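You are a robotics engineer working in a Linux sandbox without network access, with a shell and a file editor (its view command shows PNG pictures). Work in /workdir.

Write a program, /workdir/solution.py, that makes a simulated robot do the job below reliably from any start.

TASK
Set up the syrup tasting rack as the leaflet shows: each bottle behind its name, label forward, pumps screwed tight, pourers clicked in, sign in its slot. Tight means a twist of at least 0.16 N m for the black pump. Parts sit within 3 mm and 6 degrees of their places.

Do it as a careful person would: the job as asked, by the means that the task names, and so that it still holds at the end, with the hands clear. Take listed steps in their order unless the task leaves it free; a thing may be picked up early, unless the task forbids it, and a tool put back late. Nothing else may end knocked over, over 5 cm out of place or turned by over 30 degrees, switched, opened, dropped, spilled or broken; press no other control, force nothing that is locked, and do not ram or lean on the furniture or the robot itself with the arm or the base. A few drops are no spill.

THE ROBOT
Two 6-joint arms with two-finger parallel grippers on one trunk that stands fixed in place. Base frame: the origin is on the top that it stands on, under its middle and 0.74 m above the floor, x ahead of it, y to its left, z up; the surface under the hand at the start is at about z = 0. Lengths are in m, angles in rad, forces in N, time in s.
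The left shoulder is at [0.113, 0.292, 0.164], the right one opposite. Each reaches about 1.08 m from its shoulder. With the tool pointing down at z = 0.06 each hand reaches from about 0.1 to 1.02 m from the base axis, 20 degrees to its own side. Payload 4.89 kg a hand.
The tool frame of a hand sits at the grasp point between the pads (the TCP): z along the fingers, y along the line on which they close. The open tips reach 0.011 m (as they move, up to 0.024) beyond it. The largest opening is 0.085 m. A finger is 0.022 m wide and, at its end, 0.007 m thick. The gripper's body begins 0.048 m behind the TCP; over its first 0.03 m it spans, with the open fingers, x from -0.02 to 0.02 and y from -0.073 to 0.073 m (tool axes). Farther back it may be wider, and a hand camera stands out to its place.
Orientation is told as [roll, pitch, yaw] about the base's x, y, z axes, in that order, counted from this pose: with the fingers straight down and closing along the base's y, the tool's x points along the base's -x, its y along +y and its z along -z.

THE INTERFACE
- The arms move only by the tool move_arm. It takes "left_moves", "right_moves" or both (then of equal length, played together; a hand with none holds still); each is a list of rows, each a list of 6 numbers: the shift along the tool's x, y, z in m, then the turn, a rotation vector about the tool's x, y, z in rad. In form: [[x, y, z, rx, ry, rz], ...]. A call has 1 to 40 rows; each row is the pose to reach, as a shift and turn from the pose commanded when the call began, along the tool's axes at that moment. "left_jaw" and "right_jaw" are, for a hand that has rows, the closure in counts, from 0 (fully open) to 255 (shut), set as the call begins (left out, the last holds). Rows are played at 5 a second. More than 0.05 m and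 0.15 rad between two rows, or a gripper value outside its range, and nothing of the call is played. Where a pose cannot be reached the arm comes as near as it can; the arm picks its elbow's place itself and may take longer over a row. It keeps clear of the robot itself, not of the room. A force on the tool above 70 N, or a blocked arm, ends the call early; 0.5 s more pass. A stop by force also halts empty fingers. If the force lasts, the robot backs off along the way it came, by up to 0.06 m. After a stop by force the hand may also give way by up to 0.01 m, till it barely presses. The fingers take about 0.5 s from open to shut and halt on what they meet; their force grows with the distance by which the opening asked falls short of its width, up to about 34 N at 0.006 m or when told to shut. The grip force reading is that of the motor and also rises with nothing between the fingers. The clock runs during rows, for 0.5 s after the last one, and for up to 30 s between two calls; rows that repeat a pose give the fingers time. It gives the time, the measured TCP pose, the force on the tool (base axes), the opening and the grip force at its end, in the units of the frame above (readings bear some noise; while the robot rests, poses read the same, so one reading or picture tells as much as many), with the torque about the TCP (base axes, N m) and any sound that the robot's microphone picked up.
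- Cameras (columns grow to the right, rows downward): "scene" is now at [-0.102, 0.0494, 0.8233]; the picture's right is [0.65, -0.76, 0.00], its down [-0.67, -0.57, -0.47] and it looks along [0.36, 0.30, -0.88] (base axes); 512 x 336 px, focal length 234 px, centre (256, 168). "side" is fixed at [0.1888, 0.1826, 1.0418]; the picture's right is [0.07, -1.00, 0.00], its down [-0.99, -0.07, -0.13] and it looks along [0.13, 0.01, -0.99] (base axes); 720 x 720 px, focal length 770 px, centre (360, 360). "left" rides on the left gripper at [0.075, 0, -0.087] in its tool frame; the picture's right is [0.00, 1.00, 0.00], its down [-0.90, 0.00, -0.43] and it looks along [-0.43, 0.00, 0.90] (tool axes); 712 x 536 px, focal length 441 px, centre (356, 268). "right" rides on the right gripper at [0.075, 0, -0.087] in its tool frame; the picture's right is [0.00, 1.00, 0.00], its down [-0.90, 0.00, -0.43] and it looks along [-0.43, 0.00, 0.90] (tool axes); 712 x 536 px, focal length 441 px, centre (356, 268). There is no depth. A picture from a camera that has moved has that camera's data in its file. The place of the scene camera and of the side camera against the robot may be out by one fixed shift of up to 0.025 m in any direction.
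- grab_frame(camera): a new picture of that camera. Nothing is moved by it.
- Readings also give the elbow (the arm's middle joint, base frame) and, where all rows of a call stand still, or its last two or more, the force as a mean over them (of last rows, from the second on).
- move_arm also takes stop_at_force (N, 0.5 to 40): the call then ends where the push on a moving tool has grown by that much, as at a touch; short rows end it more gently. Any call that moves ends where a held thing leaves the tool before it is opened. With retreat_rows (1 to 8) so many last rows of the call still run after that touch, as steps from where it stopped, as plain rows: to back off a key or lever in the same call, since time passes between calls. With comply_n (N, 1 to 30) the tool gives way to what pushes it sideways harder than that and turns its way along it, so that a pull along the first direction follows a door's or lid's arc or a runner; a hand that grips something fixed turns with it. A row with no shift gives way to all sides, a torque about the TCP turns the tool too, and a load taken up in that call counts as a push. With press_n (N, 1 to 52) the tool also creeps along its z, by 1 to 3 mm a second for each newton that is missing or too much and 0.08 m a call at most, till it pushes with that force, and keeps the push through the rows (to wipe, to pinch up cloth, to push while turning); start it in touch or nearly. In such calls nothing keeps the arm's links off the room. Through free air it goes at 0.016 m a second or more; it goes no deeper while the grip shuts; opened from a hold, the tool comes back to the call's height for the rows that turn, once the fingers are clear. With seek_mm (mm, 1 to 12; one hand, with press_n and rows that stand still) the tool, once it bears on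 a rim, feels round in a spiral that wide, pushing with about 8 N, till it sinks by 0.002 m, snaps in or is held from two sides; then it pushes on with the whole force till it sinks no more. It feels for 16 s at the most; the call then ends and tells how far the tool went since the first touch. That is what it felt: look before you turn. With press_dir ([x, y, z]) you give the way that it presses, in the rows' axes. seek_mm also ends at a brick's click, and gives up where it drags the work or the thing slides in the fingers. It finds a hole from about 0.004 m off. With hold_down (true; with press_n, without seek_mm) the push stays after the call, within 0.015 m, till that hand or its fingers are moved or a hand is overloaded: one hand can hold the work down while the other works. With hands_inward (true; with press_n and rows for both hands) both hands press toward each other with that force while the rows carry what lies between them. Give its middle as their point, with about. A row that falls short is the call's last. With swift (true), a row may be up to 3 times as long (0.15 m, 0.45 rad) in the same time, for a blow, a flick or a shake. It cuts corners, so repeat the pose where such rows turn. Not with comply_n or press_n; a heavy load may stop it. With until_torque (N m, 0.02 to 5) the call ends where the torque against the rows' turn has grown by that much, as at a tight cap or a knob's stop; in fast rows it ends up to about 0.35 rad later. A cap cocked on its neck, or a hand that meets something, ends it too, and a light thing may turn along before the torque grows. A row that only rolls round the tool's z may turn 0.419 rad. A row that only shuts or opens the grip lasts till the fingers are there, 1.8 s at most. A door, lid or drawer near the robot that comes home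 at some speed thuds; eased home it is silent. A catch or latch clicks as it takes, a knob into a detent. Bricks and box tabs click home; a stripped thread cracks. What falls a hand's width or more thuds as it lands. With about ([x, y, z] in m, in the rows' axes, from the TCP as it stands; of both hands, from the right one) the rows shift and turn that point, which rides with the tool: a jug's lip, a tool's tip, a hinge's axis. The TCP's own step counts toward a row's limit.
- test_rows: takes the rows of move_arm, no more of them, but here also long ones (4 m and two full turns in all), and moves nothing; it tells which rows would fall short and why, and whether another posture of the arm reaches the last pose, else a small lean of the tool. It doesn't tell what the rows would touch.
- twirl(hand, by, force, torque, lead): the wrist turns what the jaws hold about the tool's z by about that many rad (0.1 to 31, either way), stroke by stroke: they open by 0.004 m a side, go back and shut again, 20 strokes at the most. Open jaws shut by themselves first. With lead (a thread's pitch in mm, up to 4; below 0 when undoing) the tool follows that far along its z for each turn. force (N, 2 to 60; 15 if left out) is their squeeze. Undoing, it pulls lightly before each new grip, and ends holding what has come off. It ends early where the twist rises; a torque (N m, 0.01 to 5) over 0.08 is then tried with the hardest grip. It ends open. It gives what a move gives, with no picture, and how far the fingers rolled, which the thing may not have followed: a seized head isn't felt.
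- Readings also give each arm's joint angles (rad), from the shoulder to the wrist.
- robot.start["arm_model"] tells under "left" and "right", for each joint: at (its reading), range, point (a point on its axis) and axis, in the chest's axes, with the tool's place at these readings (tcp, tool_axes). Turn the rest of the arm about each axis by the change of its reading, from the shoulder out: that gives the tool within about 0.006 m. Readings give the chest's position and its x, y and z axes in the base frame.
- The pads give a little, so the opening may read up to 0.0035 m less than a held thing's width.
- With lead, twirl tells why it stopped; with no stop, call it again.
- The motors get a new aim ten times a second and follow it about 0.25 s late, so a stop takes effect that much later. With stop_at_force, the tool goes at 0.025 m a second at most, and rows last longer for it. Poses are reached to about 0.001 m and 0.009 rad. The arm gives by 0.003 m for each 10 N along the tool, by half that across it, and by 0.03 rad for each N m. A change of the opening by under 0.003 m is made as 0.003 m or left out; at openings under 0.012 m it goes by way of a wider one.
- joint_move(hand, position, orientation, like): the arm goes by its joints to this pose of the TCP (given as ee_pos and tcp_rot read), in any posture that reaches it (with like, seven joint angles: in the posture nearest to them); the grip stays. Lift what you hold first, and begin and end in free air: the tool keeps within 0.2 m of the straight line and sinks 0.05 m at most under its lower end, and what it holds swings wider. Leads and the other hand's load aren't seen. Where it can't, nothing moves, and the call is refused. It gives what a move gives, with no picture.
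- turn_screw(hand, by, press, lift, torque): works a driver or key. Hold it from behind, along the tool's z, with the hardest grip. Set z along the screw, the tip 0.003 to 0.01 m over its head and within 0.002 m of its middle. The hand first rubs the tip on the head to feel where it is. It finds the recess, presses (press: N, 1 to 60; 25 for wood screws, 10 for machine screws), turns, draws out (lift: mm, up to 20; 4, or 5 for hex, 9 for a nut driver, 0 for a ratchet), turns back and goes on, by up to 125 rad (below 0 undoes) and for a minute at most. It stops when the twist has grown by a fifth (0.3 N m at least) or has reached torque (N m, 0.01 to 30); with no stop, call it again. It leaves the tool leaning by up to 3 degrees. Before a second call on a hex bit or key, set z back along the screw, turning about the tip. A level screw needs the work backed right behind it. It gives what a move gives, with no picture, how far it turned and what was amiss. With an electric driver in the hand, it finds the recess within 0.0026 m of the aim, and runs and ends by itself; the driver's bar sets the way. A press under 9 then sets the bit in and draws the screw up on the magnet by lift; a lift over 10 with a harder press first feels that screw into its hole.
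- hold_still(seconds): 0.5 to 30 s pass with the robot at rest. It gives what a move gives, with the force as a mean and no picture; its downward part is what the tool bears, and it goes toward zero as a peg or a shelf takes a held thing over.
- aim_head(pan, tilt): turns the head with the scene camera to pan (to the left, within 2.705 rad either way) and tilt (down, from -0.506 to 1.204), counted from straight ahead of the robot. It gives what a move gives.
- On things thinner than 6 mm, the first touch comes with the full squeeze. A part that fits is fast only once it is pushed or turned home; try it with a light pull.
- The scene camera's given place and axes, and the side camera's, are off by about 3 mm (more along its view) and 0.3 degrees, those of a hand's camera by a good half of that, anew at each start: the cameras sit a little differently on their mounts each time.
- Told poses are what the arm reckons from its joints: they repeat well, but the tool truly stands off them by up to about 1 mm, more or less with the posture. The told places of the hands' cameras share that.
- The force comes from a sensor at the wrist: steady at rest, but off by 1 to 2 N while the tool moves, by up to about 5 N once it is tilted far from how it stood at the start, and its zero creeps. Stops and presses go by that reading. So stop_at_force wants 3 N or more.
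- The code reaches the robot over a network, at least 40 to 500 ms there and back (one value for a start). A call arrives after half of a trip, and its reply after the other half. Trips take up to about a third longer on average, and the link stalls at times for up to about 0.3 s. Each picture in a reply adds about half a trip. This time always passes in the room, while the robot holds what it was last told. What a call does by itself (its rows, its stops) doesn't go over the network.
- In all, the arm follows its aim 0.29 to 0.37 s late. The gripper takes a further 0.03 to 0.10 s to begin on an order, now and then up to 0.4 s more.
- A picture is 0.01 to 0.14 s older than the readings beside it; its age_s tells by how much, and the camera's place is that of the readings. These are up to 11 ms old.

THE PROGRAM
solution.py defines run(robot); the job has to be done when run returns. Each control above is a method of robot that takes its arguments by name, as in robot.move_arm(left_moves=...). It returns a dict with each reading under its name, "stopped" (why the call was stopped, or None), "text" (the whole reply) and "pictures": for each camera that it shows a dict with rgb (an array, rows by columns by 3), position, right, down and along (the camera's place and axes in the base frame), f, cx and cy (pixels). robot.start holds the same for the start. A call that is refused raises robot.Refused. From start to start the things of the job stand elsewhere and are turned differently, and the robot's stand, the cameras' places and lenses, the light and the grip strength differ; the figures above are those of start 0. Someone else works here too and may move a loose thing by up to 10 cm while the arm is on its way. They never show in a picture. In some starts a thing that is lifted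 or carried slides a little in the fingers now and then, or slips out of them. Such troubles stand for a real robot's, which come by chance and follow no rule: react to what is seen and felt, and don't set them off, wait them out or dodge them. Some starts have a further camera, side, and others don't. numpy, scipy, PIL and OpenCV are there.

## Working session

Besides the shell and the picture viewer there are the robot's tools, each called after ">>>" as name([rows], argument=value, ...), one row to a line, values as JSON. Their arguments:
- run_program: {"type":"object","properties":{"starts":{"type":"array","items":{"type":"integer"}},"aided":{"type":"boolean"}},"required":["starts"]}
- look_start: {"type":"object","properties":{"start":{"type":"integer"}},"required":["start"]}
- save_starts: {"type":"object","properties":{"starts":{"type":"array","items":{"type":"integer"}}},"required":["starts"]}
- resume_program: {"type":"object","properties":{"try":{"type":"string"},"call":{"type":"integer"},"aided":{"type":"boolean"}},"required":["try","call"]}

Start 0 reads:
time: 0.0
left_ee_pos: [0.4906, 0.4531, 0.3792]
left_tcp_rot: [0.0, 0.0, 0.0]
left_contact_force: [0.0, 0.0, 0.0]
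left_torque: [0.0, 0.0, 0.0]
left_opening: 0.0853
left_finger_force: 0.2
left_joint angles: [-0.393, -0.188, 0.0, 1.658, 1.47, 1.571, -0.393]
left_elbow: [-0.011, 0.383, 0.582]
right_ee_pos: [0.3877, 0.0236, 0.352]
right_tcp_rot: [0.0, -0.002, -0.002]
right_contact_force: [0.0, 0.0, 0.0]
right_torque: [0.0, 0.0, 0.0]
right_opening: 0.0853
right_finger_force: 0.0
right_joint angles: [0.689, 0.101, 0.0, 1.452, 1.553, 1.571, 0.691]
right_elbow: [0.0888, -0.3869, 0.5871]
chest position: [-0.0, -0.0001, 0.1641]
chest axes: [[1.0, -0.0004, 0.0], [0.0004, 1.0, 0.0], [0.0, 0.0, 1.0]]
head pan, tilt: [0.705, 1.08]
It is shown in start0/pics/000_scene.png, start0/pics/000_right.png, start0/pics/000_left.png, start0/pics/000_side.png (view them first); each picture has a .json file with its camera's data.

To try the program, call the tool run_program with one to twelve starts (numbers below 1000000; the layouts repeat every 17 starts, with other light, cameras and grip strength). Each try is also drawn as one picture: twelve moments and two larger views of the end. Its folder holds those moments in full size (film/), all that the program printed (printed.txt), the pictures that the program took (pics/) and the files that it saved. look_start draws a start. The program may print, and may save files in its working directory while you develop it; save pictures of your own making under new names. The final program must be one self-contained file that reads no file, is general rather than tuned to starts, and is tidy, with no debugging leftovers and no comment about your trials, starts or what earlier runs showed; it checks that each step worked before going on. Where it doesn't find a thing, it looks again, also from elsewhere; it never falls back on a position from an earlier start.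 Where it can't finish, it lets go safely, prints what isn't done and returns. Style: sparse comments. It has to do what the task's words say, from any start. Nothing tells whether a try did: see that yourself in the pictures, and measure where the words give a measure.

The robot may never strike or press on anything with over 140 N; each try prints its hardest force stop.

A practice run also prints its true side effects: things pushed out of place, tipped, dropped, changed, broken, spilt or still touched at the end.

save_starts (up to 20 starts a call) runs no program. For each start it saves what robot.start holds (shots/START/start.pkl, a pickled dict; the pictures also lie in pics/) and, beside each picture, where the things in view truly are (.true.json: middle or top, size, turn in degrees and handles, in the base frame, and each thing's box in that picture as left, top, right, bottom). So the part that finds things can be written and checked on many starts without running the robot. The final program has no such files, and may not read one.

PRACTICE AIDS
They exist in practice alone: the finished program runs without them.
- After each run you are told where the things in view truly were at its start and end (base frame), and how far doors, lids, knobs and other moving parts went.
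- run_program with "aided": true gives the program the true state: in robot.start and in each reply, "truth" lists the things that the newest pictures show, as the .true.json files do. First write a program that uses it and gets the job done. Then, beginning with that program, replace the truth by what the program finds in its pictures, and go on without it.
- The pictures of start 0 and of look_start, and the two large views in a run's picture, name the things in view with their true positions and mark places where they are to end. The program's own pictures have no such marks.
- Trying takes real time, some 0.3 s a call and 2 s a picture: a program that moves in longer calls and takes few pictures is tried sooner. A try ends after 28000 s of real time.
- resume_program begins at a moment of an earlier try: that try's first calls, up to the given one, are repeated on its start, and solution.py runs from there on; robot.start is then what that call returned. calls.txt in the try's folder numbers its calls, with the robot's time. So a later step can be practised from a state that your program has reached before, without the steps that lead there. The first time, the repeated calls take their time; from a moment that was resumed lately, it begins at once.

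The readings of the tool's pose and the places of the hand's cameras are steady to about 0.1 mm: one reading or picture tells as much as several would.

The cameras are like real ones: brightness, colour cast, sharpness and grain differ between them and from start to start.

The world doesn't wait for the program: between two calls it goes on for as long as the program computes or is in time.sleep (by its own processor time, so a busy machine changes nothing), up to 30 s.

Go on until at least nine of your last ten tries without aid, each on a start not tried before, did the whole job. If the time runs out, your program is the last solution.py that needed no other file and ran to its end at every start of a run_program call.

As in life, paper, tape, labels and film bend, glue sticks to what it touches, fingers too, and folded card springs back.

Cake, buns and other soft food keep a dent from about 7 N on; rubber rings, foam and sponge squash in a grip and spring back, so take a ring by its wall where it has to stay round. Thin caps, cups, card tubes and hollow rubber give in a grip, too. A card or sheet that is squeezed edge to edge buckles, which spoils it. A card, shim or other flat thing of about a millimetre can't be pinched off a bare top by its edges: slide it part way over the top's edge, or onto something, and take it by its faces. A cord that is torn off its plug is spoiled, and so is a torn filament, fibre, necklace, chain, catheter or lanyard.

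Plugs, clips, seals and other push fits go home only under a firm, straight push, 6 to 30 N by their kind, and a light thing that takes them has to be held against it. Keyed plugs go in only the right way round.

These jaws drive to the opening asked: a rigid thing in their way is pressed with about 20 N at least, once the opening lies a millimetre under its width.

```bash
cd /workdir; ls -laR . | head -60; nproc; free -g; python3 -V; python3 -c "import cv2, scipy, numpy; print(cv2.__version__, scipy.__version__, numpy.__version__)"
```

```text
.:
total 16
drwxr-xr-x  4 agent agent 4096 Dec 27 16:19 .
drwxr-xr-x 22 root  root  4096 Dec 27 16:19 ..
drwxr-xr-x  2 agent agent 4096 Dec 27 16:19 pics
drwxr-xr-x  3 agent agent 4096 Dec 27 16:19 start0

./pics:
total 8
drwxr-xr-x 2 agent agent 4096 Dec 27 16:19 .
drwxr-xr-x 4 agent agent 4096 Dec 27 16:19 ..

./start0:
total 12
drwxr-xr-x 3 agent agent 4096 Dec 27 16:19 .
drwxr-xr-x 4 agent agent 4096 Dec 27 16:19 ..
drwxr-xr-x 2 agent agent 4096 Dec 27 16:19 pics

./start0/pics:
total 2172
drwxr-xr-x 2 agent agent   4096 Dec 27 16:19 .
drwxr-xr-x 3 agent agent   4096 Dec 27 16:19 ..
-rw-r--r-- 1 agent agent    195 Jan  1  1970 000_left.json
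-rw-r--r-- 1 agent agent 586982 Jan  1  1970 000_left.png
-rw-r--r-- 1 agent agent    197 Jan  1  1970 000_right.json
-rw-r--r-- 1 agent agent 583765 Jan  1  1970 000_right.png
-rw-r--r-- 1 agent agent    197 Jan  1  1970 000_scene.json
-rw-r--r-- 1 agent agent 268305 Jan  1  1970 000_scene.png
-rw-r--r-- 1 agent agent    198 Jan  1  1970 000_side.json
-rw-r--r-- 1 agent agent 750279 Jan  1  1970 000_side.png
2
               total        used        free      shared  buff/cache   available
Mem:               3           0           3           0           0           3
Swap:              0           0           0
Python 3.13.15
4.12.0 1.16.1 2.3.5
```

View /workdir/start0/pics/000_scene.png

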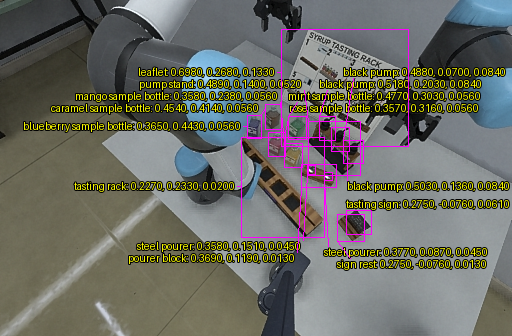

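View /workdir/start0/pics/000_right.png

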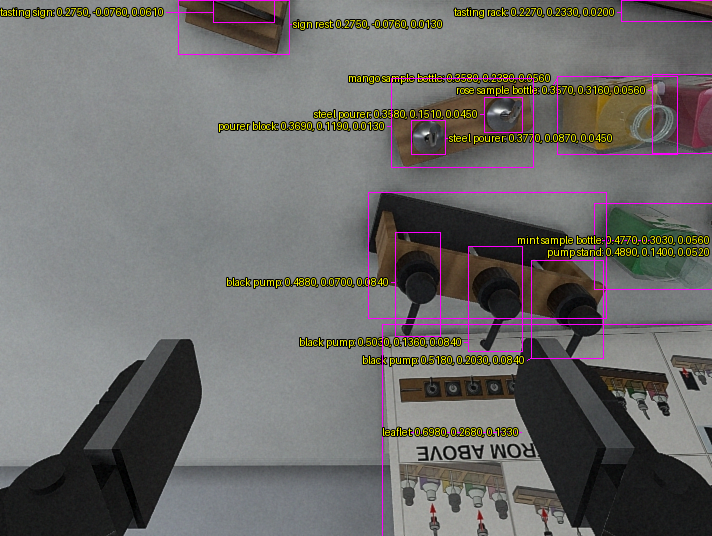

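View /workdir/start0/pics/000_left.png

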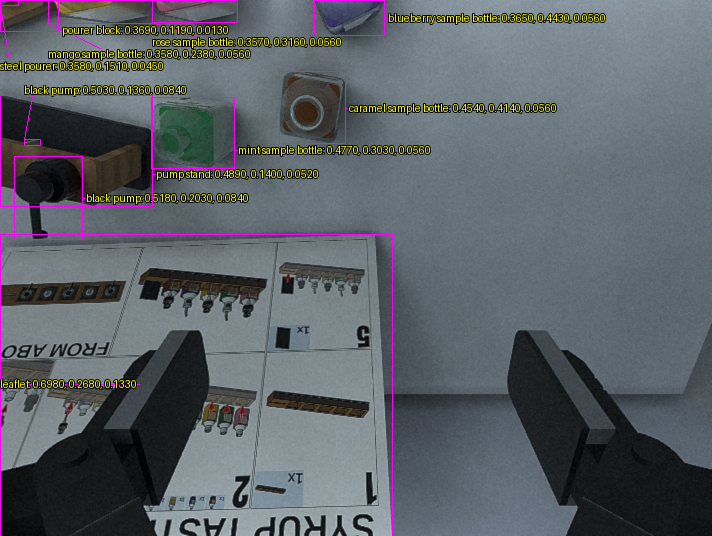

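View /workdir/start0/pics/000_side.png

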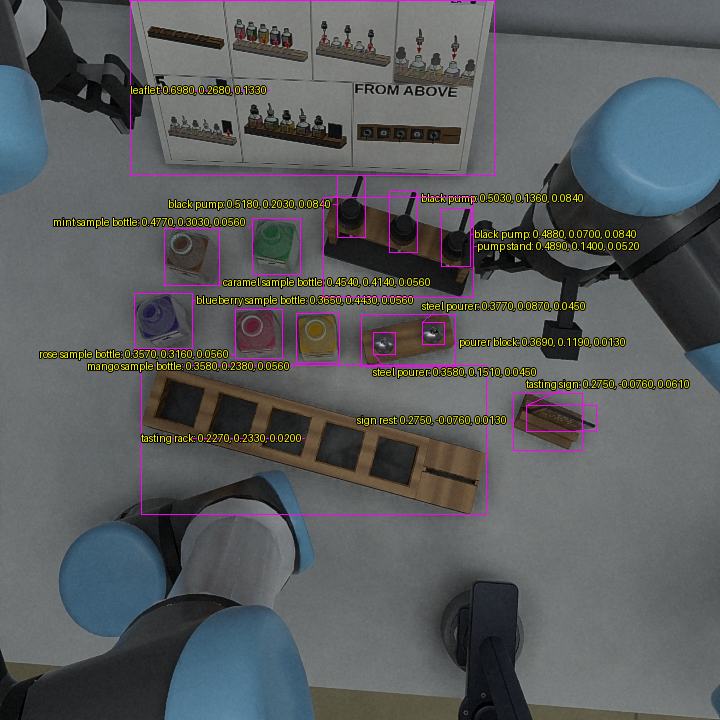

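>>> save_starts(starts=[0,1,2,3,4,5,6,7,8,9,10,11,12,13,14,15,16])

```text
shots/0: start.pkl, pics/000_scene.true.json, pics/000_right.true.json, pics/000_left.true.json, pics/000_side.true.json
shots/1: start.pkl, pics/000_scene.true.json, pics/000_right.true.json, pics/000_left.true.json, pics/000_side.true.json
shots/2: start.pkl, pics/000_scene.true.json, pics/000_right.true.json, pics/000_left.true.json, pics/000_side.true.json
shots/3: start.pkl, pics/000_scene.true.json, pics/000_right.true.json, pics/000_left.true.json, pics/000_side.true.json
shots/4: start.pkl, pics/000_scene.true.json, pics/000_right.true.json, pics/000_left.true.json, pics/000_side.true.json
shots/5: start.pkl, pics/000_scene.true.json, pics/000_right.true.json, pics/000_left.true.json, pics/000_side.true.json
shots/6: start.pkl, pics/000_scene.true.json, pics/000_right.true.json, pics/000_left.true.json, pics/000_side.true.json
shots/7: start.pkl, pics/000_scene.true.json, pics/000_right.true.json, pics/000_left.true.json, pics/000_side.true.json
shots/8: start.pkl, pics/000_scene.true.json, pics/000_right.true.json, pics/000_left.true.json, pics/000_side.true.json
shots/9: start.pkl, pics/000_scene.true.json, pics/000_right.true.json, pics/000_left.true.json, pics/000_side.true.json
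shots/10: start.pkl, pics/000_scene.true.json, pics/000_right.true.json, pics/000_left.true.json, pics/000_side.true.json
shots/11: start.pkl, pics/000_scene.true.json, pics/000_right.true.json, pics/000_left.true.json, pics/000_side.true.json
shots/12: start.pkl, pics/000_scene.true.json, pics/000_right.true.json, pics/000_left.true.json, pics/000_side.true.json
shots/13: start.pkl, pics/000_scene.true.json, pics/000_right.true.json, pics/000_left.true.json, pics/000_side.true.json
shots/14: start.pkl, pics/000_scene.true.json, pics/000_right.true.json, pics/000_left.true.json, pics/000_side.true.json
shots/15: start.pkl, pics/000_scene.true.json, pics/000_right.true.json, pics/000_left.true.json, pics/000_side.true.json
shots/16: start.pkl, pics/000_scene.true.json, pics/000_right.true.json, pics/000_left.true.json, pics/000_side.true.json
```

```bash
cd /workdir; cat start0/pics/*.json; echo; ls -R shots | head -40
```

```text
{"position": [0.4152, 0.4542, 0.4669], "right": [-0.0009, 1.0, 0.0003], "down": [0.9031, 0.0006, 0.4293], "along": [0.4293, 0.0007, -0.9031], "f": 440.9, "cx": 356.0, "cy": 268.0, "age_s": 0.028}{"position": [0.3126, 0.0236, 0.4391], "right": [0.0002, 1.0, -0.0002], "down": [0.9026, -0.0001, 0.4304], "along": [0.4304, -0.0003, -0.9026], "f": 440.9, "cx": 356.0, "cy": 268.0, "age_s": 0.038}{"position": [-0.102, 0.0494, 0.8233], "right": [0.6476, -0.762, 0.0], "down": [-0.6724, -0.5715, -0.4704], "along": [0.3584, 0.3046, -0.8824], "f": 233.8, "cx": 256.0, "cy": 168.0, "age_s": 0.022}{"position": [0.1888, 0.1826, 1.0418], "right": [0.0745, -0.9972, 0.0], "down": [-0.9888, -0.0738, -0.1301], "along": [0.1297, 0.0097, -0.9915], "f": 769.8, "cx": 360.0, "cy": 360.0, "age_s": 0.044}
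shots:
0
1
10
11
12
13
14
15
16
2
3
4
5
6
7
8
9

shots/0:
pics
start.pkl

shots/0/pics:
000_left.json
000_left.png
000_left.true.json
000_right.json
000_right.png
000_right.true.json
000_scene.json
000_scene.png
000_scene.true.json
000_side.json
000_side.png
000_side.true.json

shots/1:
pics
start.pkl
```

```bash
cd /workdir; cat shots/0/pics/000_side.true.json; echo; python3 -c "
import pickle
s=pickle.load(open('shots/0/start.pkl','rb'))
for k,v in s.items():
    if k=='pictures':
        for c,p in v.items(): print(c,{a:(b.shape if a=='rgb' else b) for a,b in p.items()})
    else: print(k,repr(v))
"
```

```text
{"time_s": 0.0, "things": [{"name": "tasting rack", "centre": [0.227, 0.233, 0.02], "size": [0.444, 0.084, 0.04], "yaw": -101.0, "tilt": 0, "foot_top_z": [0.0, 0.04], "box": [141, 365, 486, 514]}, {"name": "rose sample bottle", "centre": [0.357, 0.316, 0.056], "size": [0.05, 0.05, 0.112], "yaw": -80.0, "tilt": 0, "foot_top_z": [0.0, 0.112], "box": [235, 309, 282, 358]}, {"name": "mint sample bottle", "centre": [0.477, 0.303, 0.056], "size": [0.05, 0.05, 0.112], "yaw": -97.0, "tilt": 0, "foot_top_z": [0.0, 0.112], "box": [252, 218, 300, 274]}, {"name": "mango sample bottle", "centre": [0.358, 0.238, 0.056], "size": [0.05, 0.05, 0.112], "yaw": -81.0, "tilt": 0, "foot_top_z": [0.0, 0.112], "box": [296, 313, 339, 362]}, {"name": "blueberry sample bottle", "centre": [0.365, 0.443, 0.056], "size": [0.05, 0.05, 0.112], "yaw": -68.0, "tilt": 0, "foot_top_z": [0.0, 0.112], "box": [134, 293, 192, 348]}, {"name": "caramel sample bottle", "centre": [0.454, 0.414, 0.056], "size": [0.05, 0.05, 0.112], "yaw": -100.0, "tilt": 0, "foot_top_z": [0.0, 0.112], "box": [164, 228, 219, 285]}, {"name": "tasting sign", "centre": [0.275, -0.076, 0.061], "size": [0.064, 0.004, 0.11], "yaw":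 -108.0, "tilt": 0, "foot_top_z": [0.006, 0.116], "box": [526, 405, 596, 431]}, {"name": "black pump", "centre": [0.518, 0.203, 0.084], "size": [0.034, 0.062, 0.121], "yaw": 77.0, "tilt": 0, "foot_top_z": [0.023, 0.144], "box": [337, 175, 365, 237]}, {"name": "black pump", "centre": [0.503, 0.136, 0.084], "size": [0.034, 0.062, 0.121], "yaw": 77.0, "tilt": 0, "foot_top_z": [0.023, 0.144], "box": [389, 191, 417, 252]}, {"name": "black pump", "centre": [0.488, 0.07, 0.084], "size": [0.034, 0.062, 0.121], "yaw": 77.0, "tilt": 0, "foot_top_z": [0.023, 0.144], "box": [441, 208, 470, 266]}, {"name": "steel pourer", "centre": [0.358, 0.151, 0.045], "size": [0.028, 0.031, 0.076], "yaw": -73.0, "tilt": 0, "foot_top_z": [0.007, 0.083], "box": [373, 332, 395, 354]}, {"name": "steel pourer", "centre": [0.377, 0.087, 0.045], "size": [0.028, 0.031, 0.076], "yaw": -73.0, "tilt": 0, "foot_top_z": [0.007, 0.083], "box": [422, 322, 444, 344]}, {"name": "pump stand", "centre": [0.489, 0.14, 0.052], "size": [0.064, 0.2, 0.103], "yaw": -13.0, "tilt": 0, "foot_top_z": [0.0, 0.103], "box": [323, 197, 473, 297]}, {"name": "pourer block", "centre": [0.369, 0.119, 0.013], "size": [0.12, 0.044, 0.025], "yaw": -73.0, "tilt": 0, "foot_top_z": [0.0, 0.025], "box": [361, 314, 455, 366]}, {"name": "sign rest", "centre": [0.275, -0.076, 0.013], "size": [0.08, 0.05, 0.026], "yaw": -108.0, "tilt": 0, "foot_top_z": [0.0, 0.026], "box": [513, 393, 582, 450]}, {"name": "leaflet", "centre": [0.698, 0.268, 0.133], "size": [0.42, 0.193, 0.265], "yaw": -88.0, "tilt": 0, "foot_top_z": [0.0, 0.265], "box": [130, 0, 494, 175]}]}
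stopped None
text 'time: 0.0\nleft_ee_pos: [0.4906, 0.4531, 0.3792]\nleft_tcp_rot: [0.0, 0.0, 0.0]\nleft_contact_force: [0.0, 0.0, 0.0]\nleft_torque: [0.0, 0.0, 0.0]\nleft_opening: 0.0853\nleft_finger_force: 0.2\nleft_joint angles: [-0.393, -0.188, 0.0, 1.658, 1.47, 1.571, -0.393]\nleft_elbow: [-0.011, 0.383, 0.582]\nright_ee_pos: [0.3877, 0.0236, 0.352]\nright_tcp_rot: [0.0, -0.002, -0.002]\nright_contact_force: [0.0, 0.0, 0.0]\nright_torque: [0.0, 0.0, 0.0]\nright_opening: 0.0853\nright_finger_force: 0.0\nright_joint angles: [0.689, 0.101, 0.0, 1.452, 1.553, 1.571, 0.691]\nright_elbow: [0.0888, -0.3869, 0.5871]\nchest position: [-0.0, -0.0001, 0.1641]\nchest axes: [[1.0, -0.0004, 0.0], [0.0004, 1.0, 0.0], [0.0, 0.0, 1.0]]\nhead pan, tilt: [0.705, 1.08]'
time 0.0
left_ee_pos [0.4906, 0.4531, 0.3792]
left_tcp_rot [0.0, 0.0, 0.0]
left_contact_force [0.0, 0.0, 0.0]
left_torque [0.0, 0.0, 0.0]
left_opening 0.0853
left_finger_force 0.2
left_joint angles [-0.393, -0.188, 0.0, 1.658, 1.47, 1.571, -0.393]
left_elbow [-0.011, 0.383, 0.582]
right_ee_pos [0.3877, 0.0236, 0.352]
right_tcp_rot [0.0, -0.002, -0.002]
right_contact_force [0.0, 0.0, 0.0]
right_torque [0.0, 0.0, 0.0]
right_opening 0.0853
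right_finger_force 0.0
right_joint angles [0.689, 0.101, 0.0, 1.452, 1.553, 1.571, 0.691]
right_elbow [0.0888, -0.3869, 0.5871]
chest position [-0.0, -0.0001, 0.1641]
chest axes [[1.0, -0.0004, 0.0], [0.0004, 1.0, 0.0], [0.0, 0.0, 1.0]]
head pan, tilt [0.705, 1.08]
scene {'position': array([-0.102 ,  0.0494,  0.8233]), 'right': array([ 0.6476, -0.762 ,  0.    ]), 'down': array([-0.6724, -0.5715, -0.4704]), 'along': array([ 0.3584,  0.3046, -0.8824]), 'f': 233.8, 'cx': 256.0, 'cy': 168.0, 'age_s': 0.022, 'rgb': (336, 512, 3)}
right {'position': array([0.3126, 0.0236, 0.4391]), 'right': array([ 2.e-04,  1.e+00, -2.e-04]), 'down': array([ 9.026e-01, -1.000e-04,  4.304e-01]), 'along': array([ 4.304e-01, -3.000e-04, -9.026e-01]), 'f': 440.9, 'cx': 356.0, 'cy': 268.0, 'age_s': 0.038, 'rgb': (536, 712, 3)}
left {'position': array([0.4152, 0.4542, 0.4669]), 'right': array([-9.e-04,  1.e+00,  3.e-04]), 'down': array([9.031e-01, 6.000e-04, 4.293e-01]), 'along': array([ 4.293e-01,  7.000e-04, -9.031e-01]), 'f': 440.9, 'cx': 356.0, 'cy': 268.0, 'age_s': 0.028, 'rgb': (536, 712, 3)}
side {'position': array([0.1888, 0.1826, 1.0418]), 'right': array([ 0.0745, -0.9972,  0.    ]), 'down': array([-0.9888, -0.0738, -0.1301]), 'along': array([ 0.1297,  0.0097, -0.9915]), 'f': 769.8, 'cx': 360.0, 'cy': 360.0, 'age_s': 0.044, 'rgb': (720, 720, 3)}
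arm_model {'left': {'at': [-0.39252, -0.18815, 0.0, 1.65736, 1.46974, 1.57097, -0.39252], 'range': [[-2.96706, 2.96706], [-1.65806, 1.95477], [0.0, 0.0], [0.03491, 2.86234], [-1.15192, 4.76475], [-2.96706, 2.96706], [-3.05433, 3.05433]], 'point': [[0.06, 0.42, 0.0], [0.1128, 0.2925, 0.0], [0.1128, 0.2925, 0.0], [-0.0108, 0.3831, 0.4175], [0.3495, 0.5323, 0.4573], [0.3981, 0.4149, 0.4573], [0.4906, 0.4532, 0.3574]], 'axis': [[0.0, 0.0, -1.0], [-0.3825, 0.9239, 0.0], [0.0, 0.0, 0.0], [-0.3825, 0.9239, 0.0], [0.3825, -0.9239, 0.0], [0.9239, 0.3825, 0.0007], [-0.0006, -0.0003, 1.0]], 'slides': [False, False, False, False, False, False, False], 'tcp': [0.4906, 0.4533, 0.2153], 'tool_axes': [[-1.0, -0.0001, -0.0006], [-0.0001, 1.0, 0.0003], [0.0006, 0.0003, -1.0]]}, 'right': {'at': [0.68975, 0.10123, 0.0, 1.45124, 1.55369, 1.57149, 0.69098], 'range': [[-2.96706, 2.96706], [-1.65806, 1.95477], [0.0, 0.0], [0.03491, 2.86234], [-1.15192, 4.76475], [-2.96706, 2.96706], [-3.05433, 3.05433]], 'point': [[0.06, -0.42, 0.0], [-0.0278, -0.3136, 0.0], [-0.0278, -0.3136, 0.0], [0.0887, -0.3873, 0.4229], [0.391, -0.1378, 0.43], [0.3102, -0.0399, 0.43], [0.3874, 0.0238, 0.3301]], 'axis': [[0.0, 0.0, 1.0], [-0.6364, 0.7714, 0.0], [0.0, 0.0, 0.0], [-0.6364, 0.7714, 0.0], [0.6364, -0.7714, 0.0], [-0.7714, -0.6364, -0.0012], [0.0014, 0.0003, -1.0]], 'slides': [False, False, False, False, False, False, False], 'tcp': [0.3876, 0.0238, 0.1881], 'tool_axes': [[-1.0, 0.0011, -0.0014], [0.0011, 1.0, 0.0003], [0.0014, 0.0003, -1.0]]}}
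```

```bash
cd /workdir; mkdir -p v; python3 -c "
from PIL import Image
ims=[Image.open(f'shots/{i}/pics/000_side.png') for i in range(17)]
for k in range(2):
    W=Image.new('RGB',(3*600,3*600))
    for j,im in enumerate(ims[k*9:k*9+9]):
        W.paste(im.resize((600,600)),((j%3)*600,(j//3)*600))
    W.save(f'v/side{k}.png')
"
```

```text
(no output)
```

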